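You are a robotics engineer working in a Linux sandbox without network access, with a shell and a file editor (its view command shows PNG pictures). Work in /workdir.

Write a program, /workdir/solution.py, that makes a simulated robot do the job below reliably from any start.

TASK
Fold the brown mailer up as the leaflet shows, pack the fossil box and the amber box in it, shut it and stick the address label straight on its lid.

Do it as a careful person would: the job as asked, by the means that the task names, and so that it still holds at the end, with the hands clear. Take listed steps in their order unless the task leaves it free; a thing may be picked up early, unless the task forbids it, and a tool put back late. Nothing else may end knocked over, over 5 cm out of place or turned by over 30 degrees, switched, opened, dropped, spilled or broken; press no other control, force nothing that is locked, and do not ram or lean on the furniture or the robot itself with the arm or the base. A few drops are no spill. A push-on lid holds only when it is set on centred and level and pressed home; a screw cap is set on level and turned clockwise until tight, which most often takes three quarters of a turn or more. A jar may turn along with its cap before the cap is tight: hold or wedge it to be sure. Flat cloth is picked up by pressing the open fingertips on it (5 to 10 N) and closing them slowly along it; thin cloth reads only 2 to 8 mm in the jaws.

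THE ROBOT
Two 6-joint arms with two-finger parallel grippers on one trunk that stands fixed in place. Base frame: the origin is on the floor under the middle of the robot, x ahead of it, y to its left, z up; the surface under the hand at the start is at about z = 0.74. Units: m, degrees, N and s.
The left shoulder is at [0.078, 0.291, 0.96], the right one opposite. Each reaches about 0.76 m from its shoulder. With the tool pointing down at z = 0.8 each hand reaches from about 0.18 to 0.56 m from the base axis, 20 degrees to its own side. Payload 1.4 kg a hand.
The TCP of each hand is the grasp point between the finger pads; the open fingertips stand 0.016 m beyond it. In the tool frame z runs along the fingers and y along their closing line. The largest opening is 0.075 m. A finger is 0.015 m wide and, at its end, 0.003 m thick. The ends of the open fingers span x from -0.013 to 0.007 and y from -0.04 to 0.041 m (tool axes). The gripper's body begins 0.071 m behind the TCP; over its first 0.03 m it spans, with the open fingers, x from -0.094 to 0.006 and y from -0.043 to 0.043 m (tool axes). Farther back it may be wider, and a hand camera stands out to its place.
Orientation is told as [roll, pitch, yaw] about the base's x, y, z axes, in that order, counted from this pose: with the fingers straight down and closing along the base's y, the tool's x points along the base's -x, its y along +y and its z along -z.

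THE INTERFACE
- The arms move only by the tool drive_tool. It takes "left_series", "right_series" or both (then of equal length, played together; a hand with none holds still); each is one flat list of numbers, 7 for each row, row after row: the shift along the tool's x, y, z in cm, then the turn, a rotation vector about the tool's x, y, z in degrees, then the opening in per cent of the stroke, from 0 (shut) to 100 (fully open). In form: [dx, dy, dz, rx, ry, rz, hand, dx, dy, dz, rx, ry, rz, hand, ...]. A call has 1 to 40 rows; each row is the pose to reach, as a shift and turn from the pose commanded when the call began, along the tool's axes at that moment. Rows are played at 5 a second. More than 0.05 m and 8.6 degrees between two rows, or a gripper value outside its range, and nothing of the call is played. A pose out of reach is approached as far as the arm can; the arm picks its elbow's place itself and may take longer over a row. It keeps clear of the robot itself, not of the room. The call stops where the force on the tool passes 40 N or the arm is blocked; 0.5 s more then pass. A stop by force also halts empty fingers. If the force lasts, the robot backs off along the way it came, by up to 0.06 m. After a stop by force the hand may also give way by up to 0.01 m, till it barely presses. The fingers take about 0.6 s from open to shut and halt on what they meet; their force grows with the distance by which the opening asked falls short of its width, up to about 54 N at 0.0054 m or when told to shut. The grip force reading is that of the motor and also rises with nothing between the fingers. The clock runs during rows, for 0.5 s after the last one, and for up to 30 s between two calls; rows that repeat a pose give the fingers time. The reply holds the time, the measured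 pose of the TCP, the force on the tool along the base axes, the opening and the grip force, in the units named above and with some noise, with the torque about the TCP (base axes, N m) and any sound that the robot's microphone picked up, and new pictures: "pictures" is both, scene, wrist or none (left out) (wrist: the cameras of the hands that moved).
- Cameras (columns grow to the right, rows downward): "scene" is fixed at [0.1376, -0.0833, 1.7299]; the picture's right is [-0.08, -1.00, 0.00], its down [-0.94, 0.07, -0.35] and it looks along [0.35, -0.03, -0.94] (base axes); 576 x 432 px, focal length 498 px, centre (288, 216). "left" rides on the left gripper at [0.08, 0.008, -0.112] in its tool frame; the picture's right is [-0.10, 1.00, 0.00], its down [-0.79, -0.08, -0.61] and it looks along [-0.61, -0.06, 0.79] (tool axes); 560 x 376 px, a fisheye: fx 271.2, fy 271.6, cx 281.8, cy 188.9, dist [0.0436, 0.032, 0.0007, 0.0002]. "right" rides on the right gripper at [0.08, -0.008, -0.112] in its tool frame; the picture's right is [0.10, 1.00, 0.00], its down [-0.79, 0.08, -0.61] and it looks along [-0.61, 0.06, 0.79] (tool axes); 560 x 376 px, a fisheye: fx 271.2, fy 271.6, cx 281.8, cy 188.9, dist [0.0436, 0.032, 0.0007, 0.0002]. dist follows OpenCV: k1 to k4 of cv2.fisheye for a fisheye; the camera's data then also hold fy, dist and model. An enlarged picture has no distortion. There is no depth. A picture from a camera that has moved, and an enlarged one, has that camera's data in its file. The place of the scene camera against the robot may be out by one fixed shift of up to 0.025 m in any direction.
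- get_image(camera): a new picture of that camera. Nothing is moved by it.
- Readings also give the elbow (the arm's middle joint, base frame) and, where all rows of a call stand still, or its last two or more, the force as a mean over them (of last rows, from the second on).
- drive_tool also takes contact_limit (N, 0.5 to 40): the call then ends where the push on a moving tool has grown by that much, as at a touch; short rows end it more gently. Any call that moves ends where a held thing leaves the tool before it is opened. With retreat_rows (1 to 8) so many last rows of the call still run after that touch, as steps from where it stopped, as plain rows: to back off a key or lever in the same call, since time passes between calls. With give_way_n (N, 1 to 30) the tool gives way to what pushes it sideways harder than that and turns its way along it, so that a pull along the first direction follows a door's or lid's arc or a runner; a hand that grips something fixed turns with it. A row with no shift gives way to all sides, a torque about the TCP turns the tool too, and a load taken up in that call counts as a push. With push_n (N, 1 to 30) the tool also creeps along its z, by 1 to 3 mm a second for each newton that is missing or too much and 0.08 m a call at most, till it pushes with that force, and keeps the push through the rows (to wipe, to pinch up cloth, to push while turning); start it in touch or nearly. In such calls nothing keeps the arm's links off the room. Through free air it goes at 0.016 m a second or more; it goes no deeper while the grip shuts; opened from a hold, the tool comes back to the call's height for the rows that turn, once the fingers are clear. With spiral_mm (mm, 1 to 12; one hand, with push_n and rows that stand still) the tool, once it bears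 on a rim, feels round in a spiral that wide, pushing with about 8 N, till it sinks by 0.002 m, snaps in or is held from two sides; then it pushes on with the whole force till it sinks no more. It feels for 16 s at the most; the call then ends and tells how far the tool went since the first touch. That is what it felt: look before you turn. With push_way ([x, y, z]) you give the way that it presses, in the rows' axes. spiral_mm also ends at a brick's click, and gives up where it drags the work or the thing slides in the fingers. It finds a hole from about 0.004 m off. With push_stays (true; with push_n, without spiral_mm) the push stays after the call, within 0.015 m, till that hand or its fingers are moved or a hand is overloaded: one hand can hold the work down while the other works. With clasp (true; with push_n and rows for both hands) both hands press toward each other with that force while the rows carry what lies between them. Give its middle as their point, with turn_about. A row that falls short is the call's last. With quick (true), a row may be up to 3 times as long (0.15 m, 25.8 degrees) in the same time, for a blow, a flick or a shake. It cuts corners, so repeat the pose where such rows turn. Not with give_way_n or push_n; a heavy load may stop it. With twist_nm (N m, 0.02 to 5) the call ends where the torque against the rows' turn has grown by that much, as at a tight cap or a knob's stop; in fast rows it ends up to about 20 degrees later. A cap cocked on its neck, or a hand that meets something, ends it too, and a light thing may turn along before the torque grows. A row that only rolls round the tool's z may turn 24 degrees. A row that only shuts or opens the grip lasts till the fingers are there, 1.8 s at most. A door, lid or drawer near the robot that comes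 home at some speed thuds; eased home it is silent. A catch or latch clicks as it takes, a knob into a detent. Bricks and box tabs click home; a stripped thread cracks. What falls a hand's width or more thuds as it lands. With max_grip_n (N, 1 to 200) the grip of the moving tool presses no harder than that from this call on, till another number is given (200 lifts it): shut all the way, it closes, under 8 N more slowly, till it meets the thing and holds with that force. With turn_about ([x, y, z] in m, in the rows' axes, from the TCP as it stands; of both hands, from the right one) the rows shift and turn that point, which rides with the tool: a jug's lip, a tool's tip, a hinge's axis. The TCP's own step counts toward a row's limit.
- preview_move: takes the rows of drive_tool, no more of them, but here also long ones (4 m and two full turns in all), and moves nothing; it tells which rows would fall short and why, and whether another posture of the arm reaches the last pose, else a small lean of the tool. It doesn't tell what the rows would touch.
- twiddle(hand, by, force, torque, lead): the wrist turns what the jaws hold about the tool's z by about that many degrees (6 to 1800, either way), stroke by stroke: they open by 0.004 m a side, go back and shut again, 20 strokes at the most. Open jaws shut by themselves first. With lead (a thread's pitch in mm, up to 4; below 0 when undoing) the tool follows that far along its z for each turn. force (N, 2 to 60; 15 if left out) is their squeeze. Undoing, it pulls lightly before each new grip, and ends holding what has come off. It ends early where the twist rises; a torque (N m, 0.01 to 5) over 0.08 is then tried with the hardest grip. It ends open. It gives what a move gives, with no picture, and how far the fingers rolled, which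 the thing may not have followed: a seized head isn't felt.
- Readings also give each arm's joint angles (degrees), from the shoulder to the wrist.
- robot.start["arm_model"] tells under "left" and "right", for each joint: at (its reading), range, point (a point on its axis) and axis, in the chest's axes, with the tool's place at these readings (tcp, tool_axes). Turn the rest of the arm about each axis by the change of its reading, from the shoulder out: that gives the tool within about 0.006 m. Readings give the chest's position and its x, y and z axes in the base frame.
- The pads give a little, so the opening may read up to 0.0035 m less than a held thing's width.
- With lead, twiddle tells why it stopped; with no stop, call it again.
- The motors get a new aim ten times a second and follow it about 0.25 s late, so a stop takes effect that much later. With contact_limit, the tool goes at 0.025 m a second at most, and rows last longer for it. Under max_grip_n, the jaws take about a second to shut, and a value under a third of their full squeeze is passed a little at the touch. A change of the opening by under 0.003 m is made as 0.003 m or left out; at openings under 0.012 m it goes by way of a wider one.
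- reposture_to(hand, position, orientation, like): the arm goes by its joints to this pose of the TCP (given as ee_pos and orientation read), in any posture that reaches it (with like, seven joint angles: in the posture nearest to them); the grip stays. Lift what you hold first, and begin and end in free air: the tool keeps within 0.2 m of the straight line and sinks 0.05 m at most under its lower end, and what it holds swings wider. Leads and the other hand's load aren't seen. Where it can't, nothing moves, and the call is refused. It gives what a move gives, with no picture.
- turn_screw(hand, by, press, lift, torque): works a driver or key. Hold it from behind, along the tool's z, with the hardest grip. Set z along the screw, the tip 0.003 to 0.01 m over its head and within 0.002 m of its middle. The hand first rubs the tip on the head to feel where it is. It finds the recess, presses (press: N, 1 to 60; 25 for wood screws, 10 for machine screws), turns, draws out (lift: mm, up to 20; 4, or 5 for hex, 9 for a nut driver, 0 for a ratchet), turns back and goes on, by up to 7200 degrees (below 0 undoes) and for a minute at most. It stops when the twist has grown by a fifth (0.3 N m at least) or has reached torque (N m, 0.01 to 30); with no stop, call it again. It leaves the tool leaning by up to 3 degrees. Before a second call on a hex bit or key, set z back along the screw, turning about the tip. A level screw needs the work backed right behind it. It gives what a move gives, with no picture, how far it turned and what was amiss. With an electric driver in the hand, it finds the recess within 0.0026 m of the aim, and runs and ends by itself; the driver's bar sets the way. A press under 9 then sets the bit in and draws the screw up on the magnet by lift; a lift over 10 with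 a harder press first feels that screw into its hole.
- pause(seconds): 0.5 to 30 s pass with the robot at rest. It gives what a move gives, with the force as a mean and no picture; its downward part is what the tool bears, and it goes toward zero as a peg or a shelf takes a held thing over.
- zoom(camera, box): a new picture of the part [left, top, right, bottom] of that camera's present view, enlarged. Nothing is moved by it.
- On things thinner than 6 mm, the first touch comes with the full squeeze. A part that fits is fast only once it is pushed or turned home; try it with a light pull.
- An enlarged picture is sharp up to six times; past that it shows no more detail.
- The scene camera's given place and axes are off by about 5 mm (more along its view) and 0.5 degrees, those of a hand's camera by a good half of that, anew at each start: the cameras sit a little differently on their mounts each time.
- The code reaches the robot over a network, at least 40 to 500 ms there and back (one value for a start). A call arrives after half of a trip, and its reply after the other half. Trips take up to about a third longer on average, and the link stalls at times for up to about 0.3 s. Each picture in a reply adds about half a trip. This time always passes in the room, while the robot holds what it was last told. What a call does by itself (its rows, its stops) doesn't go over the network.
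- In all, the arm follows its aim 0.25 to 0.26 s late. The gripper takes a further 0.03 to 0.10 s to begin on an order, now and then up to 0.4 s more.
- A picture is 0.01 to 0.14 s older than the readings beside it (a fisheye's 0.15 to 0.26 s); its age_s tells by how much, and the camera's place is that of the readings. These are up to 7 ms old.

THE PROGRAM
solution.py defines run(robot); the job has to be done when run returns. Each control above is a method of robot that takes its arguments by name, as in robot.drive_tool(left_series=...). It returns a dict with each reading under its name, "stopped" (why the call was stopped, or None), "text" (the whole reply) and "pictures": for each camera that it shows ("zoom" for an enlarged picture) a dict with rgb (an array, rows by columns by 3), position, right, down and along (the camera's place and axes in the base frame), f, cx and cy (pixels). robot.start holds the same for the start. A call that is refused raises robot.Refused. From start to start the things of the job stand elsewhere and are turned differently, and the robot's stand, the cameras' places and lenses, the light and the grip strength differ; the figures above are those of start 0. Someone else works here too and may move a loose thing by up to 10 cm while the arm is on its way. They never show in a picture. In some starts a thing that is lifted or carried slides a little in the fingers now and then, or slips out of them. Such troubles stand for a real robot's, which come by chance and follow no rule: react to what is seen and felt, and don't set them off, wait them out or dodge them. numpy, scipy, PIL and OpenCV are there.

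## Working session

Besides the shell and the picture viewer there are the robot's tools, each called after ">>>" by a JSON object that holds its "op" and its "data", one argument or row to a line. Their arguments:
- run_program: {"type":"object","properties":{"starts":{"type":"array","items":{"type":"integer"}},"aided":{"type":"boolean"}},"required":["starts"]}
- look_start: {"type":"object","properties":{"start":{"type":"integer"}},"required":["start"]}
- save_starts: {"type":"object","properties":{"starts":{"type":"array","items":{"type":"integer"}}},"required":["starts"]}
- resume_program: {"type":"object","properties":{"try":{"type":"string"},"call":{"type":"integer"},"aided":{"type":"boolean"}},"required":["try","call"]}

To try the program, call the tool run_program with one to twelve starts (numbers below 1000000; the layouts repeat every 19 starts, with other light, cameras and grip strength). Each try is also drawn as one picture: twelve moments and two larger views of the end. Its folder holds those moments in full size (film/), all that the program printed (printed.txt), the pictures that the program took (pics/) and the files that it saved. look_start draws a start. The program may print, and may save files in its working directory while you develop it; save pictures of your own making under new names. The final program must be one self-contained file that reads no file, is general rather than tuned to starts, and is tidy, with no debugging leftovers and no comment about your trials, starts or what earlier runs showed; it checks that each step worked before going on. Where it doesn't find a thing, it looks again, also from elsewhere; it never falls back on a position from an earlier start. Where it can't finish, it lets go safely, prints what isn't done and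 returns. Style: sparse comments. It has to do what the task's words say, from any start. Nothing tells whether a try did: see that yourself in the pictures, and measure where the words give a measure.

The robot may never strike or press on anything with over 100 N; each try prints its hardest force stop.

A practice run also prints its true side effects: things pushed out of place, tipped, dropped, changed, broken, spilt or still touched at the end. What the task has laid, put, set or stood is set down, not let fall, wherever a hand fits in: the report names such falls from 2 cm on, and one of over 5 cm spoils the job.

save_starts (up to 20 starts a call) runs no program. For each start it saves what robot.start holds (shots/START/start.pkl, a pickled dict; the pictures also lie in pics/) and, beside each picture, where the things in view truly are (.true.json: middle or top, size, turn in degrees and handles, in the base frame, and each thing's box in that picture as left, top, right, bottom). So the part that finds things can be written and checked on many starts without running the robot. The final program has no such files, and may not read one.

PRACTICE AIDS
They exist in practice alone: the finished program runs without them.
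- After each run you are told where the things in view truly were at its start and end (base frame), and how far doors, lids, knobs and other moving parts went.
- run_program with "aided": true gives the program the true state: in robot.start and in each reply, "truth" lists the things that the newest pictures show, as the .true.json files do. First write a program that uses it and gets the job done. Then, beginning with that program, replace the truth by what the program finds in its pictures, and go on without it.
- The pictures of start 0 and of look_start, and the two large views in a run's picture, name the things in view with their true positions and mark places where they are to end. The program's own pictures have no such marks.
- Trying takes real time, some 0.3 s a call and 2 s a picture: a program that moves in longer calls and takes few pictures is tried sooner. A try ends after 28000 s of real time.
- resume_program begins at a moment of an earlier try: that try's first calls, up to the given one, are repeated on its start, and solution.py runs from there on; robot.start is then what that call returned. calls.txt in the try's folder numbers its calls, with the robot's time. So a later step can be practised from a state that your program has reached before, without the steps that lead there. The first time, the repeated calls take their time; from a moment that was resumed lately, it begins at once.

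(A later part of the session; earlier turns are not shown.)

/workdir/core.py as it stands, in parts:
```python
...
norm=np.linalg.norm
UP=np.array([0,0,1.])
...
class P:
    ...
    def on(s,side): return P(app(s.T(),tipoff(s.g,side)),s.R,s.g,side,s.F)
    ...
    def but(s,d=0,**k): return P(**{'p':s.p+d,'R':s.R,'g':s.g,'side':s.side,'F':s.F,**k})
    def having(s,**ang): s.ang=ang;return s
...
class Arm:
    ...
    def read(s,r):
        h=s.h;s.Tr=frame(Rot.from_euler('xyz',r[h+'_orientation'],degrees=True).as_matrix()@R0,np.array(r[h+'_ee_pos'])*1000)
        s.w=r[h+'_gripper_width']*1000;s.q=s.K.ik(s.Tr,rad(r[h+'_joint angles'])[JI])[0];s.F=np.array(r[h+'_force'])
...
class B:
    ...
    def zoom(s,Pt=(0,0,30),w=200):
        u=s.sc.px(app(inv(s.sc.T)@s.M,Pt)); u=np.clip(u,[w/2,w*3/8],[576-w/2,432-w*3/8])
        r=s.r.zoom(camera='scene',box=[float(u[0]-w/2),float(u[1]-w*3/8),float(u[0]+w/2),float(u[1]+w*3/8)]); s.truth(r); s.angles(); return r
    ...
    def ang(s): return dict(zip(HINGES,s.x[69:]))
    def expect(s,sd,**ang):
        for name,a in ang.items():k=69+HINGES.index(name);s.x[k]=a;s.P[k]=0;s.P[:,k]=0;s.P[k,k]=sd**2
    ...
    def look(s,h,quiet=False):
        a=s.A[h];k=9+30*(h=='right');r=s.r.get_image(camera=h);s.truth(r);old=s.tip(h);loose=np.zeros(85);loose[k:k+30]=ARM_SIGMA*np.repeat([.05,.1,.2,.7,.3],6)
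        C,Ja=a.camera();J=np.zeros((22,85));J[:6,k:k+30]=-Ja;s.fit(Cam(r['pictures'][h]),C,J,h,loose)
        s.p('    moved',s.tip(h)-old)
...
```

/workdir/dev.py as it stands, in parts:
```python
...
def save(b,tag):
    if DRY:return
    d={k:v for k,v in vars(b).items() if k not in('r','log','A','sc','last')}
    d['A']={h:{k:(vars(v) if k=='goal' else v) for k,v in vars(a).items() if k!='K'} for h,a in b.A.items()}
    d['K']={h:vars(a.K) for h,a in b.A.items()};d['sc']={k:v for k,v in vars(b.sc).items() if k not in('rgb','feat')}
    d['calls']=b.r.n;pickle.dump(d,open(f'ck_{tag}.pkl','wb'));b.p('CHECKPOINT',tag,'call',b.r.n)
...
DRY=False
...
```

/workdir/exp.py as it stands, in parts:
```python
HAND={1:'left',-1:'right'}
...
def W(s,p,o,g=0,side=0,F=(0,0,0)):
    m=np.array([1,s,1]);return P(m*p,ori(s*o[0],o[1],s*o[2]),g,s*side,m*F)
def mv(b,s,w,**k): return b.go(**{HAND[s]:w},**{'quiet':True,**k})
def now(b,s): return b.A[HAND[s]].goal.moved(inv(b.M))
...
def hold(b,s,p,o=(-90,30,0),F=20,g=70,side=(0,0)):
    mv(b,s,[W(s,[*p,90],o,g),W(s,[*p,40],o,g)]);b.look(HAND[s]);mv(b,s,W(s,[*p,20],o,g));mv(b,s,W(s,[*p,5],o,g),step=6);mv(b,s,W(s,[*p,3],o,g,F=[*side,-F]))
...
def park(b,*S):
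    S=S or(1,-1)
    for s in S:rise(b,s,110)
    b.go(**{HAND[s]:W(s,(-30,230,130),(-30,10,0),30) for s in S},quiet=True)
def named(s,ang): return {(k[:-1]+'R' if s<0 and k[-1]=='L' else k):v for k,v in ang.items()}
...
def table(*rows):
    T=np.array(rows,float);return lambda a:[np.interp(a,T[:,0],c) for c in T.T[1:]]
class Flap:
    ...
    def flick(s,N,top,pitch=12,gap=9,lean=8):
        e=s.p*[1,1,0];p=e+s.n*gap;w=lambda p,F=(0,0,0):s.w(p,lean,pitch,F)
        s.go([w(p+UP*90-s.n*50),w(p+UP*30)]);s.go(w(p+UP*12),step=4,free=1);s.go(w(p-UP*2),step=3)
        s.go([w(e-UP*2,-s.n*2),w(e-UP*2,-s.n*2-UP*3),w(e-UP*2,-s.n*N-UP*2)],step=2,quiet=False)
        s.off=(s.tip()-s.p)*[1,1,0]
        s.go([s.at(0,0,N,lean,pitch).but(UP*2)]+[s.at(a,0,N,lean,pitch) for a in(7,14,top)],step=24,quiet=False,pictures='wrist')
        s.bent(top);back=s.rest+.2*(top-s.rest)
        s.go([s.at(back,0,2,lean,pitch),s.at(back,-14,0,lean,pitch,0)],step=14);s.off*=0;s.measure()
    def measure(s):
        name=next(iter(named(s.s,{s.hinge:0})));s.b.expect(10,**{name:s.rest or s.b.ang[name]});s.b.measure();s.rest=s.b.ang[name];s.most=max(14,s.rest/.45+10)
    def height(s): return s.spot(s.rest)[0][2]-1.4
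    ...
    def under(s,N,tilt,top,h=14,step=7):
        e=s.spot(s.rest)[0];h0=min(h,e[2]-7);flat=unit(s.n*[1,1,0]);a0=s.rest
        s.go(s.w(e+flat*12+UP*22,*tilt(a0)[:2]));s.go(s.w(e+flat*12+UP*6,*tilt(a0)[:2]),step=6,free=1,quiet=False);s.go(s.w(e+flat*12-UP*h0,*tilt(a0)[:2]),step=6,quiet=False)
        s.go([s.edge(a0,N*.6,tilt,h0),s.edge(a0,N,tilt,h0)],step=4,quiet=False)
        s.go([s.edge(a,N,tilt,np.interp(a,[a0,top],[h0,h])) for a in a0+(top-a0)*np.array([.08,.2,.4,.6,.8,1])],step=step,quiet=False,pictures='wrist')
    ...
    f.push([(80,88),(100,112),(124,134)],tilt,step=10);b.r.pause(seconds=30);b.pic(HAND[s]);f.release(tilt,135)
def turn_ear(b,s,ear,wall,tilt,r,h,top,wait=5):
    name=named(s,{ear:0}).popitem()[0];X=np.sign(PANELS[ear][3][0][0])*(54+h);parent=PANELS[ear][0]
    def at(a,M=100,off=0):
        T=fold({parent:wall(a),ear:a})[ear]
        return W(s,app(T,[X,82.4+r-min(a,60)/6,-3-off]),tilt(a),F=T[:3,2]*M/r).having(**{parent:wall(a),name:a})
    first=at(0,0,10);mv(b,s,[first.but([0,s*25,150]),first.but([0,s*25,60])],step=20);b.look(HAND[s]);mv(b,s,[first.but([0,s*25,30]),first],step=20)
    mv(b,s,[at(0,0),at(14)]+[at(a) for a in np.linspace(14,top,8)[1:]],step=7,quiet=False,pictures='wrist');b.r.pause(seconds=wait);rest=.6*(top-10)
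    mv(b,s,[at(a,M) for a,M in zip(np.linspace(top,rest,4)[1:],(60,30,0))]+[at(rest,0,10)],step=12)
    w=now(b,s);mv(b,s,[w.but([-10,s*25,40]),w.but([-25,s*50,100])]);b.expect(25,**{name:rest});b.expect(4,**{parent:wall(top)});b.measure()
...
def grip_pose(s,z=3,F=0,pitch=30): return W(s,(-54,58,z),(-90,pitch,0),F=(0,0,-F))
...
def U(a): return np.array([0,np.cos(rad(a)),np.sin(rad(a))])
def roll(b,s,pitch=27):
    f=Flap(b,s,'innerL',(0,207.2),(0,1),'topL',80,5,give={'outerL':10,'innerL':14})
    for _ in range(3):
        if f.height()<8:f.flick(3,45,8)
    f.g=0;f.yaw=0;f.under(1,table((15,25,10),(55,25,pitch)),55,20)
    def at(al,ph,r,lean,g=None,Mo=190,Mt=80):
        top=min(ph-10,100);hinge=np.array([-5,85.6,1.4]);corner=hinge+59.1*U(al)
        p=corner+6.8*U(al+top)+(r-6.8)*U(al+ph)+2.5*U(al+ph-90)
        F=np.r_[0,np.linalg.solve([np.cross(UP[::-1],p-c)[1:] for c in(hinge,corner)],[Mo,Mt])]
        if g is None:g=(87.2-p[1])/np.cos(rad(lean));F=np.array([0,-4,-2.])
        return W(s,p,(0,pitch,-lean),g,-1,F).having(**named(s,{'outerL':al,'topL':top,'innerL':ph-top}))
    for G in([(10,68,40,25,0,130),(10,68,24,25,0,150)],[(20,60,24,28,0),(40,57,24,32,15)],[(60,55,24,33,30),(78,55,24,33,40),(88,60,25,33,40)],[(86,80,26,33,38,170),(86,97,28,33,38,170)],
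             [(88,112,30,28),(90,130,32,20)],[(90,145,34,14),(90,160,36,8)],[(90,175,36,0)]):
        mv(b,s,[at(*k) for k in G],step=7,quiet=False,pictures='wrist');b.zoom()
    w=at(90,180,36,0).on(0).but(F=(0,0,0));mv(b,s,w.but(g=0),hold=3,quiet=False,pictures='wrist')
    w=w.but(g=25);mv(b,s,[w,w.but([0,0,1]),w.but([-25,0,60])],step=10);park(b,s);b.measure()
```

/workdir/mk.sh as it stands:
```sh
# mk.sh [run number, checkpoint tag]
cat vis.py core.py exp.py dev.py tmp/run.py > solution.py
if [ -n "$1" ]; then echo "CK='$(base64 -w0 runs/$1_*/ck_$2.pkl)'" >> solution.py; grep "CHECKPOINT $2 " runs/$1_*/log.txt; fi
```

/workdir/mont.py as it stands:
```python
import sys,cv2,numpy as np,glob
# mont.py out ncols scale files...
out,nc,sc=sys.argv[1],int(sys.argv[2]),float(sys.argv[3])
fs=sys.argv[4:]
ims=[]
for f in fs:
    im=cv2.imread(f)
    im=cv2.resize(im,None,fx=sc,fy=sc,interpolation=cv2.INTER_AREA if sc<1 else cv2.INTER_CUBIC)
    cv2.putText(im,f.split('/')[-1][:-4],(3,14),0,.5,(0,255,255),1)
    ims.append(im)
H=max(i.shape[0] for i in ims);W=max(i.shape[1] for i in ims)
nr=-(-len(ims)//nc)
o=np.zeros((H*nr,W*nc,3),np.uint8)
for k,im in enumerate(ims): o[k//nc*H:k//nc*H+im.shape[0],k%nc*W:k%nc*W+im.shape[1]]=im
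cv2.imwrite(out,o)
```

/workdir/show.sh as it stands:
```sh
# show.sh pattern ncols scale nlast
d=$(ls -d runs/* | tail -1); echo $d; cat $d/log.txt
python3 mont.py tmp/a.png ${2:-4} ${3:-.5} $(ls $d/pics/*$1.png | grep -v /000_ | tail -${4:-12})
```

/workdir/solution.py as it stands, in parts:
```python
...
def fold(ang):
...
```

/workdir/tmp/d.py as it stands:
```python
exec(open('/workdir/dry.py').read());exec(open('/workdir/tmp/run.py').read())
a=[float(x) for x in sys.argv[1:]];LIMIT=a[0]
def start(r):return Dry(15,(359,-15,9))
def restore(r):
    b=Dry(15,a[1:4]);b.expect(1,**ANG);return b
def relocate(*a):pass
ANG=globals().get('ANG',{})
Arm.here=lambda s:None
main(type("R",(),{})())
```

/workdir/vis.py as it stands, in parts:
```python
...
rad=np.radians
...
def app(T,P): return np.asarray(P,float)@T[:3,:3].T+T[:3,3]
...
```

```bash
cd /workdir && python3 - <<'E'
e=open('exp.py').read()
a=e.index("def roll(b,s,pitch=27):")
e=e[:a]+'''SIDE=np.array([-5,85.6,1.4])
def lift_side(b,s,pitch=27):
    f=Flap(b,s,'innerL',(-5,207.2),(0,1),'topL',80,5,give={'outerL':10,'innerL':13})
    for _ in range(3):
        if f.height()<10:f.flick(3,45,8)
    f.yaw=0;f.under(1,table((15,25,10),(57,10,pitch)),57,18)
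    def held(al,psi,M,g=0,r=38):
        p=SIDE+59.1*U(al)+6.8*U(psi-8)+r*U(psi)
        return W(s,p,(0,pitch,psi-90),g,0,U(al+90)*M/59).having(**named(s,{'outerL':al,'topL':psi-al-8,'innerL':8}))
    mv(b,s,held(10,80,70,6),step=8);mv(b,s,held(10,80,70),hold=3,quiet=False,pictures='wrist')
    mv(b,s,[held(16,82,190),held(35,90,190),held(55,97,200),held(70,101,210),held(80,104,230)],step=8,quiet=False,pictures='wrist');b.r.pause(seconds=3);b.zoom()
    mv(b,s,[held(60,85,100),held(40,65,0),held(40,65,0,24),held(40,65,0,24,85)],step=12)
    mv(b,s,now(b,s).but(app(np.diag([1,s,1,1]),U(-25)*45)));b.expect(10,**named(s,{'outerL':38,'topL':20}));b.expect(3,**named(s,{'innerL':1}));b.look(HAND[s]);b.measure()
def roll(b,s,pitch=27):
    k='LR'[s<0];a0=b.ang['outer'+k];p0=b.ang['top'+k]+b.ang['inner'+k]
    def at(al,ph,r,lean,g=None,off=0):
        top=min(ph-min(10,(ph-p0)/4),95);corner=SIDE+59.1*U(al)
        p=corner+6.8*U(al+top)+(r-6.8)*U(al+ph)+(2.5+off)*U(al+ph-90)
        F=np.r_[0,np.linalg.solve([np.cross(UP[::-1],p-c)[1:] for c in(SIDE,corner)],[210*min(1,(al-a0)/(80-a0)),80*min(1,(ph-p0)/(70-p0))])]
        if g is None:g=(87.2-p[1])/np.cos(rad(lean));F=np.array([0,-4.5,-2.])
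        return W(s,p,(0,pitch,-lean),g,-1,F).having(**named(s,{'outerL':al,'topL':top,'innerL':ph-top}))
    mv(b,s,[at(a0,p0,70,42,32,25),at(a0,p0,22,42,32,14)],step=15,free=1,quiet=False,pictures='wrist')
    for G in([(a0,p0,22,42,32),(60,p0+14,22,42,32)],[(80,50,22,41,32),(89,58,22,40,32)],[(90,75,23,39,32),(90,92,24,37)],
             [(90,115,26,28),(90,135,29,18)],[(90,160,32,8)],[(90,175,34,0)]):
        mv(b,s,[at(*k) for k in G],step=7,quiet=False,pictures='wrist');b.zoom()
    w=at(90,180,34,0).on(0).but(F=(0,0,0));mv(b,s,w.but(g=0),hold=3,quiet=False,pictures='wrist')
    w=w.but(g=25);mv(b,s,[w,w.but([0,0,1]),w.but([-25,0,60])],step=10);park(b,s);b.zoom()
'''
open('exp.py','w').write(e)
E
cat > tmp/run.py <<'E'
ANG=dict(back=72,front=90,earBL=75,earFL=80)
def main(robot):
    b=restore(robot);s=-1
    if DRY:mv(b,-1,grip_pose(-1,10))
    lift_side(b,1);save(b,'h');roll(b,1)
E
python3 tmp/d.py 6 400 -28 -3 | grep -v "{'out z': ..}"; bash mk.sh 049 g
```

```text
main:-380 r [-54. -58.  10.] {'fing-front': 0, 'fing-earFR': 0}
under:87 l [ -5.  200.1   7. ] {'fing-innerL': 0, 'out z': 32}
under:88 l [ -5.  153.   54.8] {'fing-innerL': 0, 'out z': 41}
lift_side:150 l [ -5.  152.5  55.6] {'fing-innerL': 2}
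lift_side:150 l [ -5.  152.5  55.6] {'fing-innerL': 0}
lift_side:151 l [ -5.   86.  103.2] {'fing-innerL': 0, 'arm': 43}
lift_side:152 l [ -5.  170.5 122.1] {'fing-innerL': 0}
roll:162 l [ -5.  157.6  48.1] {'fing-innerL': 6, 'out z': 43}
roll:165 l [ -5.  116.1  74.7] {'fing-innerL': 0, 'out z': 50}
roll:165 l [-5.  61.6 63.3] {'fing-earFL': 5}
roll:165 l [-5.  61.4 46. ] {'fing-earFL': 0, 'fing-outerL': 4, 'fing-innerL': 6}
roll:165 l [-5.  67.9 37.1] {'fing-earFL': 0, 'fing-outerL': 2, 'fing-topL': 5, 'fing-innerL': 3, 'arm': 37}
roll:165 l [-5. 74. 33.] {'fing-earFL': 0, 'fing-outerL': 0, 'fing-topL': 2, 'fing-innerL': 2, 'arm': 30}
roll:166 l [-5.  81.8 32.7] {'fing-earFL': 0, 'fing-outerL': 1, 'fing-topL': 0, 'fing-innerL': 1, 'arm': 31}
roll:167 l [-30.   81.8  92.7] {'fing-earFL': 3, 'arm': 31}
CHECKPOINT g call 149
```

>>> {"op": "resume_program", "data": {
  "try": "runs/049_start15",
  "call": 149,
  "aided": true
}}

```text
start 15: the program ran to its end; ended at 424 s after 46 calls; force stops 0; side effects: swap box front is still touched; picture: runs/050_start15/film.png
truly, at the start (base frame, m): brown mailer middle [0.359, -0.015, 0.741], turned -81.0 degrees; fossil box middle [0.484, 0.263, 0.753], turned -87.0 degrees; brown mailer inside top [0.363, -0.015, 0.743], turned -81.0 degrees; amber box middle [0.388, 0.258, 0.753], turned -87.0 degrees; address label middle [0.444, -0.408, 0.815], turned -64.0 degrees; brown mailer right front ear middle [0.295, -0.133, 0.741], turned to -0.0 degrees (shut 90.0, open 0.0); brown mailer left inner wall middle [0.33, 0.163, 0.741], turned to 0.0 degrees (shut 90.0, open 0.0); brown mailer right outer wall middle [0.378, -0.129, 0.741], turned to -0.0 degrees (shut 90.0, open 0.0); brown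 mailer left wall top middle [0.335, 0.131, 0.741], turned to 0.0 degrees (shut 90.0, open 0.0); brown mailer right wall top middle [0.383, -0.162, 0.741], turned to 0.0 degrees (shut 90.0, open 0.0); brown mailer left outer wall middle [0.341, 0.099, 0.741], turned to -0.0 degrees (shut 90.0, open 0.0); brown mailer front wall middle [0.277, -0.028, 0.741], turned to 0.0 degrees (shut 90.0, open 0.0); brown mailer right inner wall middle [0.388, -0.194, 0.741], turned to 0.0 degrees (shut 90.0, open 0.0); swap tray middle [0.436, 0.26, 0.746], turned -87.0 degrees; brown mailer left back ear middle [0.423, 0.103, 0.741], turned to 0.0 degrees (shut 90.0, open 0.0); brown mailer right back ear middle [0.457, -0.107, 0.741], turned to 0.0 degrees (shut 90.0, open 0.0)
truly, at the end (base frame, m): brown mailer middle [0.403, -0.028, 0.741], turned -95.0 degrees; fossil box middle [0.484, 0.263, 0.753], turned -87.0 degrees; brown mailer inside top [0.407, -0.028, 0.743], turned -95.0 degrees; amber box middle [0.388, 0.258, 0.753], turned -87.0 degrees; address label middle [0.444, -0.408, 0.815], turned -64.0 degrees; brown mailer right front ear middle [0.341, -0.13, 0.77], turned to 0.0 degrees (shut 90.0, open 0.0); brown mailer front wall middle [0.35, -0.024, 0.771], turned to 91.2 degrees (shut 90.0, open 0.0); brown mailer right outer wall middle [0.394, -0.143, 0.742], turned to 0.1 degrees (shut 90.0, open 0.0); brown mailer right wall top middle [0.391, -0.176, 0.742], turned to -0.0 degrees (shut 90.0, open 0.0); brown mailer right back ear middle [0.458, -0.139, 0.768], turned to -1.2 degrees (shut 90.0, open 0.0); brown mailer right inner wall middle [0.389, -0.208, 0.742], turned to 0.0 degrees (shut 90.0, open 0.0); brown mailer back wall middle [0.467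, -0.033, 0.77], turned to 70.8 degrees (shut 90.0, open 0.0); brown mailer left front ear middle [0.38, 0.057, 0.769], turned to 87.5 degrees (shut 90.0, open 0.0); brown mailer left wall top middle [0.413, 0.094, 0.791], turned to 31.0 degrees (shut 90.0, open 0.0); brown mailer left inner wall middle [0.411, 0.074, 0.815], turned to 53.2 degrees (shut 90.0, open 0.0); swap tray middle [0.436, 0.26, 0.746], turned -87.0 degrees
truly, parts that move: brown mailer right front ear turns from 90 (shut) to 0 (open) degrees: -0 at the start, -0 to -0 on the way, 0 at the end; brown mailer left inner wall turns from 90 (shut) to 0 (open) degrees: 0 at the start, -4.5 to 102.4 on the way, 53.2 at the end; brown mailer right outer wall turns from 90 (shut) to 0 (open) degrees: -0 at the start, -0 to 0.1 on the way, 0.1 at the end; brown mailer left wall top turns from 90 (shut) to 0 (open) degrees: 0 at the start, -0.5 to 60.7 on the way, 31 at the end; brown mailer right wall top turns from 90 (shut) to 0 (open) degrees: 0 at the start, 0 to 0 on the way, -0 at the end; brown mailer left outer wall turns from 90 (shut) to 0 (open) degrees: -0 at the start, -0 to 91.1 on the way, 51.8 at the end; brown mailer front wall turns from 90 (shut) to 0 (open) degrees: 0 at the start, 0 to 91.8 on the way, 91.2 at the end; brown mailer right inner wall turns from 90 (shut) to 0 (open) degrees: 0 at the start, 0 to 0 on the way, 0 at the end
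```

```bash
cd /workdir && bash show.sh '' 5 .66 20 | uniq; cat $(ls -d runs/* | tail -1)/printed.txt
```

```text
runs/050_start15
 l t 353.1 want [ -5.  207.2  -2. ] err [-0.1  8.2  2.6] rot [0.8 0.4 0.3] F [ 0.3 -4.6 -4.2] w 31.4
 l t 355.6 want [ -5.1 176.8  68.9] err [ 1.1 -8.6 -1.8] rot [-1.8 -0.2 -0.2] F [-0.3 -0.4  0.1] w 31.0
   t 355.6 [0.401, -0.026, 0.741] -3.0 0 front=91 earBL=74 earFL=81 earBR=-1
look scene 156 n 243 M [398.  -28.1] [-3.8] ([0.401, -0.026], -3.0) front=89(91) back=72 earFL=82(81) earBL=74 topL=4(-0)
 l t 367.1 want [ -5.  207.2  -2. ] err [-0.5  3.   2.2] rot [-0.   0.3  0. ] F [ 0.3 -3.6 -3.7] w 31.4
 l t 369.3 want [ -5.5 171.6  68.9] err [-0.7 -8.  -0.9] rot [-1.1 -0.3 -0.6] F [ 0.1 -0.7 -0.7] w 31.0
   t 369.3 [0.401, -0.026, 0.741] -3.0 0 front=91 earBL=74 earFL=81 topL=12 earBR=-1
look scene 163 n 233 M [397.9 -28.2] [-3.8] ([0.401, -0.026], -3.0) front=89(91) back=72 earFL=82(81) earBL=74(74) topL=12(12)
 l t 376.2 want [ -5.  217.9  20.2] err [ 0.3  2.9 -1.4] rot [0.1 0.2 0. ] F [-0.1 -0.4  0.4] w 31.0
 l t 377.4 want [ -5.  217.9   7. ] err [-1.   2.5  0.2] rot [ 0.1  0.2 -0.1] F [ 0.3 -0.7 -0.8] w 31.0
 l t 379.1 want [ -5.  202.5   7. ] err [-0.9  2.1 -0.9] rot [-0.1  0.1  0.2] F [ 0.1 -1.1  0.6] w 31.0
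 l t 382.6 want [ -5.  153.   54.8] err [5.1 4.4 2.5] rot [ 0.  -1.2  0.6] F [-0.4 -2.2 -0.5] w 31.2
   t 382.6 [0.401, -0.026, 0.741] -3.0 0 front=91 earBL=74 earFL=81 innerL=14 outerL=11 topL=55 earBR=-1
 l t 386.3 want [ -5.  152.5  55.6] err [4.7 2.2 3. ] rot [ 0.4 -0.8  0.1] F [-0.1 -1.   0.1] w 1.9
   t 386.3 [0.401, -0.026, 0.742] -3.0 0 front=91 earBL=74 earFL=81 innerL=10 outerL=12 topL=58 earBR=-1
 l t 389.6 want [ -5.   86.  103.2] err [ 5.9 -5.4  5.7] rot [-1.6 -1.6 -0.2] F [-0.3 -3.3 -0.7] w 1.9
   t 389.6 [0.401, -0.026, 0.742] -3.0 1 front=92 earBL=91 earFL=90 innerL=-4 outerL=90 topL=15 earBR=-1
look left 176 n 141 M [398.9 -28.3] [-3.9] ([0.401, -0.026], -3.0) front=90(91) back=72(71) earFL=82 earBL=74 outerL=46(44) topL=22(24)
    moved [-0.9 -1.9  2.1]
look scene 177 n 246 M [398.8 -28.3] [-3.9] ([0.401, -0.026], -3.0) front=90(91) back=71(71) earFL=82 earBL=74 outerL=46(44) topL=22(24)
CHECKPOINT h call 177
 l t 404.3 want [ -5.  149.8  58.9] err [-0.5 -0.3 -1.2] rot [-0.1  0.5 -0. ] F [-0.3  0.5  0.8] w 33.0
   t 404.3 [0.401, -0.026, 0.741] -3.0 0 front=91 earBL=74 earFL=87 outerL=44 topL=24 earBR=-1
 l t 406.2 want [ -5.  114.9  74.8] err [ 0.  -2.9  2.7] rot [-0.3  0.  -0.1] F [-0.  -0.4  0. ] w 33.0
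   t 406.2 [0.401, -0.026, 0.741] -3.0 0 front=91 earBL=80 earFL=88 outerL=67 topL=28 earBR=-1
 l t 408.7 want [-5.  70.2 75.4] err [ 2.4 -5.9  8.1] rot [-1.2 -1.2 -0.6] F [ 0.1 -1.8 -2.3] w 33.1
   t 408.7 [0.401, -0.026, 0.741] -3.0 0 front=91 earBL=92 earFL=90 innerL=6 outerL=89 topL=45 earBR=-1
   t 408.7 [0.401, -0.026, 0.741] -3.0 0 front=91 earBL=92 earFL=90 innerL=6 outerL=90 topL=45 earBR=-1
 l t 410.4 want [-5.  61.6 63.3] err [ 4.9 -1.1 18.2] rot [-2.2 -1.2 -0.5] F [  4.7 -11.6 -11.3] w 33.1
   t 410.4 [0.402, -0.027, 0.741] -4.0 0 front=91 earBL=96 earFL=106 innerL=6 outerL=91 topL=47 earBR=-1
 l t 412.1 want [-5.  61.4 46. ] err [ 6.9 -1.6 23.9] rot [-1.3 -1.8 -0.4] F [  6.2 -11.1 -15.9] w 27.7
   t 412.1 [0.403, -0.028, 0.741] -5.0 0 back=71 front=91 earBL=100 earFL=112 innerL=18 outerL=91 topL=58
 l t 413.4 want [-5.  67.9 37.1] err [ 7.4 -2.5 27.2] rot [-0.6 -2.  -0.4] F [  6.2  -9.2 -16.9] w 21.0
   t 413.4 [0.403, -0.028, 0.741] -5.0 0 back=71 front=91 earBL=101 earFL=112 innerL=32 outerL=91 topL=60
   t 413.4 [0.403, -0.028, 0.741] -5.0 0 back=71 front=91 earBL=101 earFL=112 innerL=32 outerL=91 topL=61
 l t 414.7 want [-5. 74. 33.] err [ 7.9 -2.7 28.7] rot [-0.5 -2.3 -0.4] F [  5.6  -7.5 -16.5] w 14.9
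   t 414.7 [0.403, -0.028, 0.741] -5.0 0 back=71 front=91 earBL=99 earFL=111 innerL=59 outerL=91 topL=56
 l t 417.0 want [-5.  81.8 32.7] err [ 9.1 -0.2 29.3] rot [ 0.2 -2.5 -0.1] F [  5.5  -2.7 -14.6] w 8.6
   t 417.0 [0.403, -0.028, 0.741] -5.0 0 back=71 front=91 earBL=94 earFL=104 innerL=102 outerL=91 topL=39
   t 423.6 [0.403, -0.028, 0.741] -5.0 0 back=71 front=91 earFL=88 innerL=53 topL=31 earBR=-1
```

View /workdir/tmp/a.png

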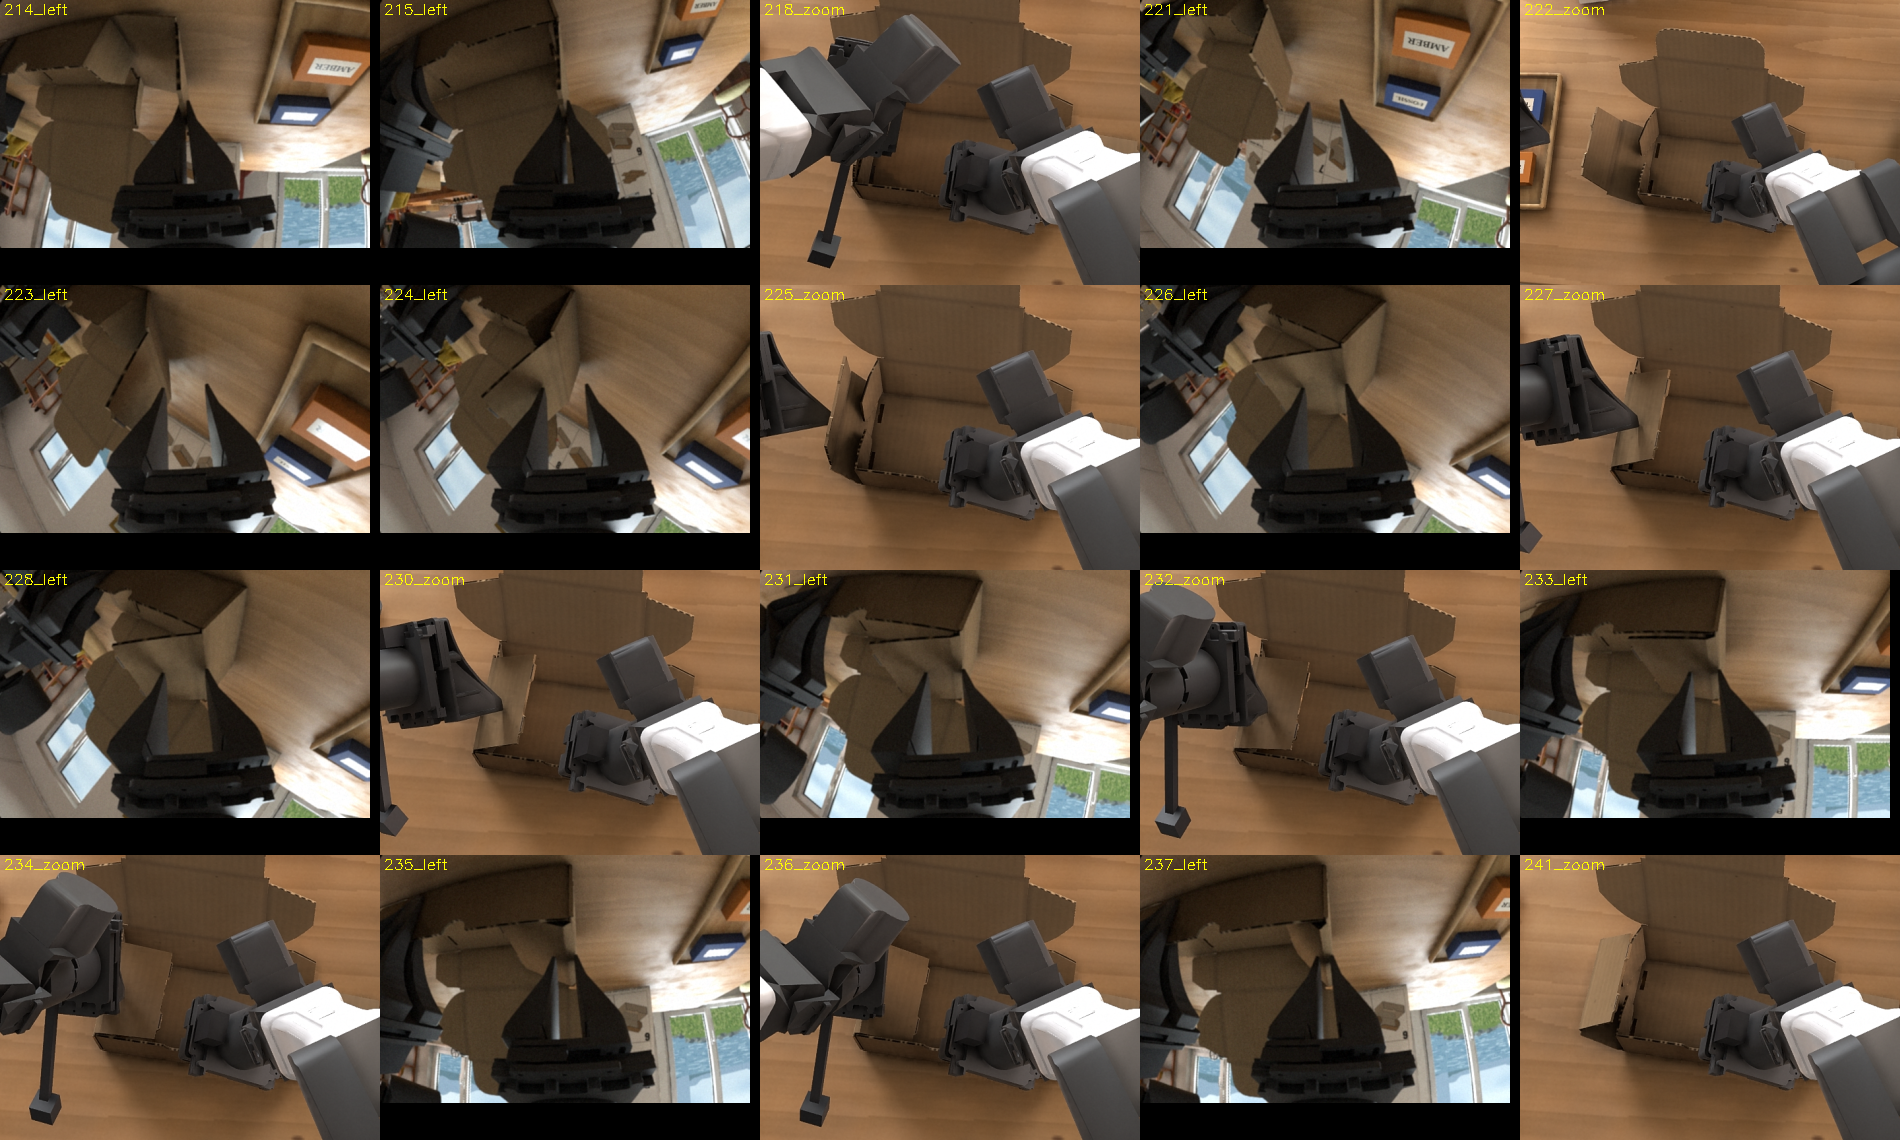

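```bash
cd /workdir && python3 - <<'E'
e=open('exp.py').read()
a=e.index("def roll(b,s,pitch=27):")
e=e[:a]+'''def roll(b,s,pitch=27):
    k='LR'[s<0];a0=b.ang['outer'+k];p0=b.ang['top'+k]+b.ang['inner'+k]
    def spot(al,ph,r,off=0):
        top=min(ph-min(8,(ph-p0)/4),95);corner=SIDE+59.1*U(al)
        return corner,corner+6.8*U(al+top)+(r-6.8)*U(al+ph)+(2.5+off)*U(al+ph-90),named(s,{'outerL':al,'topL':top,'innerL':ph-top})
    def push(al,ph,r,off=0):
        corner,p,ang=spot(al,ph,r,off)
        F=np.r_[0,np.linalg.solve([np.cross(UP[::-1],p-c)[1:] for c in(SIDE,corner)],[200*(al-a0)/(90-a0),80*min(1,(ph-p0)/28)])]
        return W(s,p,(0,pitch,-42),44,-1,F).having(**ang)
    def turn(ph,r,F):
        _,p,ang=spot(90,ph,r);O=np.array([SIDE[0],87.2,35]);d=p-O
        return W(s,O,(0,pitch,-np.degrees(np.arctan2(d[2],-d[1]))),norm(d),1,[0,*F]).having(**ang)
    mv(b,s,[push(a0,p0,70,25),push(a0,p0,22,14)],step=15,free=1,quiet=False)
    for G in([push(a0,p0,22),push((a0+90)/2,p0+11,23),push(89,52,25)],[push(90,68,26),push(90,82,28)],[turn(95,28,(-4,-2.7))],[turn(115,29,(-5,-2.4))],[turn(135,29,(-5.5,-2))],[turn(158,30,(-6,-1))],[turn(175,32,(-6,0))]):
        mv(b,s,G,step=7,quiet=False,pictures='wrist');b.zoom()
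    w=W(s,(SIDE[0],82.2,35),(0,pitch,0),F=(0,-3,0));mv(b,s,w,hold=3,quiet=False,pictures='wrist')
    w=w.but(g=25,F=(0,0,0));mv(b,s,w,hold=3,quiet=False,pictures='wrist');save(b,'i');mv(b,s,[w.but([0,0,1]),w.but([-25,0,60])],step=10);park(b,s);b.zoom()
'''
open('exp.py','w').write(e)
E
cat > tmp/run.py <<'E'
ANG=dict(back=72,front=90,earBL=90,earFL=90,outerL=45,topL=22)
def main(robot):
    b=restore(robot);s=-1
    if DRY:mv(b,-1,grip_pose(-1,10))
    roll(b,1)
E
python3 tmp/d.py 6 400 -28 -3 | grep -v "{'out z': ..}"; bash mk.sh 050 h
```

```text
main:-380 r [-54. -58.  10.] {'fing-front': 0, 'fing-earFR': 0}
roll:168 l [-5.  69.4 78.8] {'fing-innerL': 0, 'out z': 53}
roll:168 l [-5.  87.2 35. ] {'fing-outerL': 6}
roll:168 l [-5.  87.2 35. ] {'fing-outerL': 4, 'fing-innerL': 5}
roll:168 l [-5.  87.2 35. ] {'fing-earFL': 6, 'fing-outerL': 3, 'fing-innerL': 3, 'arm': 44}
roll:168 l [-5.  87.2 35. ] {'fing-earFL': 3, 'fing-outerL': 0, 'fing-topL': 2, 'fing-innerL': 2, 'arm': 30}
roll:169 l [-5.  82.2 35. ] {'fing-earFL': 0, 'fing-outerL': 2, 'fing-topL': 0, 'fing-innerL': 1, 'arm': 32}
roll:170 l [-5.  82.2 35. ] {'arm': 32}
roll:170 l [-30.   82.2  95. ] {'arm': 32}
CHECKPOINT h call 177
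```

>>> {"op": "resume_program", "data": {
  "try": "runs/050_start15",
  "call": 177,
  "aided": true
}}

```text
start 15: the program ran to its end; ended at 413 s after 10 calls; force stops 0; side effects: swap box front is still touched; swap box left side is still touched; swap box left inner is still touched; picture: runs/051_start15/film.png
truly, at the start (base frame, m): brown mailer middle [0.359, -0.015, 0.741], turned -81.0 degrees; fossil box middle [0.484, 0.263, 0.753], turned -87.0 degrees; brown mailer inside top [0.363, -0.015, 0.743], turned -81.0 degrees; amber box middle [0.388, 0.258, 0.753], turned -87.0 degrees; address label middle [0.444, -0.408, 0.815], turned -64.0 degrees; brown mailer right front ear middle [0.295, -0.133, 0.741], turned to -0.0 degrees (shut 90.0, open 0.0); brown mailer left inner wall middle [0.33, 0.163, 0.741], turned to 0.0 degrees (shut 90.0, open 0.0); brown mailer right outer wall middle [0.378, -0.129, 0.741], turned to -0.0 degrees (shut 90.0, open 0.0); brown mailer left wall top middle [0.335, 0.131, 0.741], turned to 0.0 degrees (shut 90.0, open 0.0); brown mailer right wall top middle [0.383, -0.162, 0.741], turned to 0.0 degrees (shut 90.0, open 0.0); brown mailer left outer wall middle [0.341, 0.099, 0.741], turned to -0.0 degrees (shut 90.0, open 0.0); brown mailer front wall middle [0.277, -0.028, 0.741], turned to 0.0 degrees (shut 90.0, open 0.0); brown mailer right inner wall middle [0.388, -0.194, 0.741], turned to 0.0 degrees (shut 90.0, open 0.0); swap tray middle [0.436, 0.26, 0.746], turned -87.0 degrees; brown mailer left back ear middle [0.423, 0.103, 0.741], turned to 0.0 degrees (shut 90.0, open 0.0); brown mailer right back ear middle [0.457, -0.107, 0.741], turned to 0.0 degrees (shut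 90.0, open 0.0)
truly, at the end (base frame, m): brown mailer middle [0.402, -0.026, 0.742], turned -93.0 degrees; fossil box middle [0.484, 0.263, 0.753], turned -87.0 degrees; brown mailer inside top [0.406, -0.027, 0.743], turned -93.0 degrees; amber box middle [0.388, 0.258, 0.753], turned -87.0 degrees; address label middle [0.444, -0.408, 0.815], turned -64.0 degrees; brown mailer left wall top middle [0.407, 0.056, 0.803], turned to 50.2 degrees (shut 90.0, open 0.0); brown mailer left inner wall middle [0.405, 0.031, 0.787], turned to 77.7 degrees (shut 90.0, open 0.0); brown mailer left outer wall middle [0.407, 0.059, 0.771], turned to 90.1 degrees (shut 90.0, open 0.0); brown mailer left front ear middle [0.377, 0.058, 0.769], turned to 89.6 degrees (shut 90.0, open 0.0); brown mailer right front ear middle [0.342, -0.129, 0.77], turned to 0.0 degrees (shut 90.0, open 0.0); brown mailer left back ear middle [0.448, 0.052, 0.776], turned to 94.5 degrees (shut 90.0, open 0.0); brown mailer front wall middle [0.348, -0.023, 0.771], turned to 90.8 degrees (shut 90.0, open 0.0); brown mailer right outer wall middle [0.395, -0.142, 0.742], turned to 0.1 degrees (shut 90.0, open 0.0); brown mailer right wall top middle [0.393, -0.174, 0.742], turned to -0.0 degrees (shut 90.0, open 0.0); brown mailer left lid wing middle [0.498, 0.064, 0.847], turned to 0.0 degrees (shut 90.0, open 0.0); brown mailer back wall middle [0.466, -0.03, 0.77], turned to 70.6 degrees (shut 90.0, open 0.0)
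truly, parts that move: brown mailer right front ear turns from 90 (shut) to 0 (open) degrees: -0 at the start, -0 to -0 on the way, 0 at the end; brown mailer left inner wall turns from 90 (shut) to 0 (open) degrees: 0 at the start, -4.5 to 77.7 on the way, 77.7 at the end; brown mailer right outer wall turns from 90 (shut) to 0 (open) degrees: -0 at the start, -0 to 0.1 on the way, 0.1 at the end; brown mailer left wall top turns from 90 (shut) to 0 (open) degrees: 0 at the start, -0.5 to 67.1 on the way, 50.2 at the end; brown mailer right wall top turns from 90 (shut) to 0 (open) degrees: 0 at the start, 0 to 0 on the way, -0 at the end; brown mailer left outer wall turns from 90 (shut) to 0 (open) degrees: -0 at the start, -0 to 90.6 on the way, 90.1 at the end; brown mailer front wall turns from 90 (shut) to 0 (open) degrees: 0 at the start, 0 to 91.8 on the way, 90.8 at the end; brown mailer right inner wall turns from 90 (shut) to 0 (open) degrees: 0 at the start, 0 to 0 on the way, 0 at the end
[('main', 585), ('roll', 552), ('mv', 415), ('go', 368)] RuntimeError("['stopped in row 2 (left hand): the held thing left the tool; the commanded pose is now the measured one']")
```

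```bash
cd /workdir && bash show.sh '' 5 .66 20 | uniq; cat $(ls -d runs/* | tail -1)/printed.txt
```

```text
runs/051_start15
 l t 403.2 want [ -5.  149.8  58.9] err [ 0.   0.2 -1. ] rot [-0.1  0.3  0.1] F [-0.3  0.3  0.5] w 44.0
 l t 406.5 want [-5.  69.3 78.8] err [-0.4  1.7 -1.9] rot [0.4 0.  0.3] F [ 0.1 -2.4 -2.4] w 44.0
   t 406.5 [0.401, -0.026, 0.741] -3.0 0 front=91 earBL=95 earFL=90 innerL=5 outerL=90 topL=45 earBR=-1
 l t 408.2 want [-5.  58.4 67.8] err [0.3 5.3 1. ] rot [0.4 0.3 0.4] F [ 2.1 -6.4 -5.7] w 44.0
   t 408.2 [0.401, -0.026, 0.741] -3.0 0 front=91 earBL=100 earFL=90 innerL=16 outerL=90 topL=62 earBR=-1
   t 408.2 [0.401, -0.026, 0.741] -3.0 0 front=91 earBL=100 earFL=90 innerL=15 outerL=90 topL=63 earBR=-1
 l t 409.3 want [-5.  87.2 35. ] err [0.8 1.1 5.9] rot [-0.7 -0.1 -0.1] F [ 2.8 -7.7 -8. ] w 40.2
   t 409.3 [0.401, -0.026, 0.741] -3.0 0 back=71 front=91 earBL=102 earFL=90 innerL=14 outerL=90 topL=67
 l t 410.8 want [-5.  87.2 35. ] err [0.6 1.2 5.6] rot [-1.1  0.2  0.2] F [ 2.6 -7.9 -7.7] w 35.0
   t 410.8 [0.401, -0.026, 0.741] -3.0 0 back=71 front=91 earBL=101 earFL=96 innerL=43 outerL=91 topL=60
   t 410.8 [0.401, -0.026, 0.741] -3.0 0 back=71 front=91 earBL=100 earFL=96 innerL=43 outerL=91 topL=60
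   TEXT ['stopped in row 2 (left hand): the held thing left the tool; the commanded pose is now the measured one']
STOP left [-3.4 91.2 41.3] want [-5.  87.2 35. ] [-0.3, 1.6, -0.3] [0.0, -0.03, 0.02] [31.5, 25.8, 0.0, 124.3, -5.1, 85.5, 32.7] [0.175, 0.229, 1.198]
[('main', 585), ('roll', 552), ('mv', 415), ('go', 368)] RuntimeError("['stopped in row 2 (left hand): the held thing left the tool; the commanded pose is now the measured one']")
```

```bash
cd /workdir && python3 - <<'E'
e=open('exp.py').read()
a=e.index("def turn_ear(")
e=e[:a]+'''def press_back(b,s,press=22,wait=30):
    a0=b.ang['back'];tilt=table((60,-36,-50),(75,-22,-48),(100,-8,-42),(125,0,-25),(145,-5,-12))
    def at(a,F=0,off=0,down=0):
        T=fold({'back':a})['back'];n=T[:3,2]
        return W(s,app(T,[54+47,66,-3-off]),(0,*tilt(a)),F=n*F-UP*down).having(back=a)
    first=at(a0,0,9);mv(b,s,[first.but([-30,s*130,110]),first.but([12,s*90,70])]);b.look(HAND[s]);mv(b,s,[first.but([6,s*30,22]),first],step=15,free=1,quiet=False)
    mv(b,s,[at(a,7*(a-a0)/(135-a0)) for a in np.linspace(a0,135,7)],step=9,quiet=False,pictures='wrist');b.zoom()
    for F in(.5,.75,1):mv(b,s,at(138+10*F,7+(press-7)*F*.5,0,(press-7)*F*.55),step=5,quiet=False,pictures='wrist');b.zoom()
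    b.r.pause(seconds=wait);b.zoom();a0=86
    mv(b,s,[at(a,7*(a-a0)/(140-a0)) for a in np.linspace(140,a0,5)],step=12);last=at(a0-5,0,9);mv(b,s,[last,last.but([6,s*30,22]),last.but([12,s*90,70]),last.but([-30,s*130,110])],step=20)
    b.expect(8,back=a0);b.measure()
'''+e[a:]
open('exp.py','w').write(e)
E
cat > tmp/run.py <<'E'
ANG=dict(back=74,front=14)
def main(robot):
    b=restore(robot);s=-1
    if DRY:hold(b,-s,(-10,177),(0,0,0),22,50)
    press_back(b,s)
E
python3 tmp/d.py 12 350 -26 -18 | grep -v "{'out z': ..}";echo; python3 tmp/d.py 12 398 -26 -3 | grep -v "{'out z': ..}"; tail -12 runs/042_start15/log.txt; tail -8 runs/042_start15/solution.py | cut -c1-250
```

```text
hold:36 l [-10. 177.  40.] {'fing-wingL': 6, 'body-wingL': 2}
hold:36 l [-10. 177.  20.] {'fing-wingL': 6, 'body-wingL': 0, 'out z': 87}
hold:36 l [-10. 177.   5.] {'body-wingL': 0, 'out z': 72}
hold:36 l [-10. 177.   3.] {'fing-earBL': 11, 'body-wingL': 4, 'out z': 70}
press_back:123 r [ 79.8 -66.   42.9] {'fing-back': 9, 'fing-lid': 8, 'fing-earBR': 11, 'fing-wingR': 6, 'body-lid': 8, 'body-wingR': 7, 'low': 19}
press_back:124 r [ 23.9 -66.   37.7] {'fing-back': 0, 'fing-lid': 0, 'fing-earBR': 1, 'fing-wingR': 0, 'body-lid': 4, 'body-wingR': 0}
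press_back:125 r [ 19.1 -66.   33.2] {'fing-back': 11, 'fing-lid': 11, 'fing-wingR': 11}
press_back:125 r [ 17.8 -66.   31.6] {'fing-back': 12, 'fing-lid': 12, 'fing-wingR': 12}
press_back:127 r [ 61.7 -66.   48. ] {'fing-back': 0, 'fing-lid': 0, 'fing-earBR': 1, 'fing-wingR': 1, 'body-lid': 8, 'body-wingR': 8}
press_back:127 r [  44.6 -196.   155.7] {'fing-back': 9, 'fing-lid': 9, 'fing-earBR': 10, 'fing-wingR': 9}

hold:36 l [-10. 177.  40.] {'fing-wingL': 6, 'body-wingL': 2}
hold:36 l [-10. 177.  20.] {'fing-wingL': 6, 'body-wingL': 0, 'out z': 87}
hold:36 l [-10. 177.   5.] {'body-wingL': 0, 'out z': 72}
hold:36 l [-10. 177.   3.] {'fing-earBL': 11, 'body-wingL': 4, 'out z': 70}
press_back:123 r [  91.8 -156.   112.9] {'IK': -1, 'q4': 0, 'elbow': 17}
press_back:123 r [ 79.8 -66.   42.9] {'IK': -1, 'fing-back': 9, 'fing-lid': 8, 'fing-earBR': 11, 'fing-wingR': 6, 'body-lid': 8, 'body-wingR': 7, 'q4': 0, 'elbow': 17, 'low': 19}
press_back:124 r [ 23.9 -66.   37.7] {'IK': -1, 'fing-back': 0, 'fing-lid': 0, 'fing-earBR': 1, 'fing-wingR': 0, 'body-lid': 4, 'body-wingR': 0, 'q4': 0, 'elbow': 17}
press_back:125 r [ 19.1 -66.   33.2] {'fing-back': 11, 'fing-lid': 11, 'fing-wingR': 11}
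press_back:125 r [ 17.8 -66.   31.6] {'fing-back': 12, 'fing-lid': 12, 'fing-wingR': 12}
press_back:127 r [ 61.7 -66.   48. ] {'fing-back': 0, 'fing-lid': 0, 'fing-earBR': 1, 'fing-wingR': 1, 'body-lid': 8, 'body-wingR': 8}
press_back:127 r [  44.6 -196.   155.7] {'fing-back': 9, 'fing-lid': 9, 'fing-earBR': 10, 'fing-wingR': 9, 'IK': -1, 'q4': 0, 'elbow': 17}
   t 149.5 [0.35, -0.026, 0.742] -18.0 0 back=21 wingR=1
 r t 158.4 want [ 95.8 -99.  127.3] err [-2.6  5.7  5.6] rot [1.3 0.4 0.6] F [-1.6 -0.2 -0.6] w 0.0
   t 158.4 [0.35, -0.026, 0.742] -18.0 0 back=68 lid=8 wingR=6
 r t 160.3 want [ 46.1 -92.  128.6] err [-8.6  1.4  2. ] rot [0.6 1.7 0.4] F [-1.1  0.1 -1.2] w 0.0
   t 160.3 [0.35, -0.026, 0.742] -18.0 0 lid=8 wingR=6
 r t 162.4 want [  6.5 -84.9  96.5] err [-4.1 -0.4  1.1] rot [0.1 0.5 0.4] F [-0.9  1.2 -3.2] w 0.0
   t 162.4 [0.35, -0.026, 0.742] -18.0 0 lid=6 wingR=5
 r t 164.1 want [-25.6 -84.9  71.8] err [1.7 2.2 3.6] rot [ 0.7 -0.3  0. ] F [-0.3  2.2 -5.1] w 0.0
   t 164.1 [0.35, -0.026, 0.742] -18.0 0 lid=7 wingR=6
   t 164.1 [0.35, -0.026, 0.742] -18.0 0 earBL=-2 lid=7 earBR=-2 wingR=6
   t 208.0 [0.35, -0.026, 0.742] -18.0 0 earBR=-1 wingR=2
CHECKPOINT d call 97
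DRY=False
def run(robot):
    try:main(Counted(robot))
    except Exception as e:print([(f.name,f.lineno) for f in traceback.extract_tb(e.__traceback__)][1:],repr(e)[:300])
def main(robot):
    b=restore(robot);b.ang={};s=-1
    crease_back(b,s);save(b,'b');crease_front(b,s);save(b,'c');raise_back(b,s);park(b);relocate(b);save(b,'d')
CK='gASVvr4AAAAAAAB9lCiMAXiUjBZudW1weS5fY29yZS5tdWx0aWFycmF5lIwMX3JlY29uc3RydWN0lJOUjAVudW1weZSMB25kYXJyYXmUk5RLAIWUQwFilIeUUpQoSwFLRYWUaAWMBWR0eXBllJOUjAJmOJSJiIeUUpQoSwOMATyUTk5OSv////9K/////0sAdJRiiUIoAgAAAAAAAAAAdkAAAAAAAAA6wA3Hdww7/dK/AAAAAAAAAA
```

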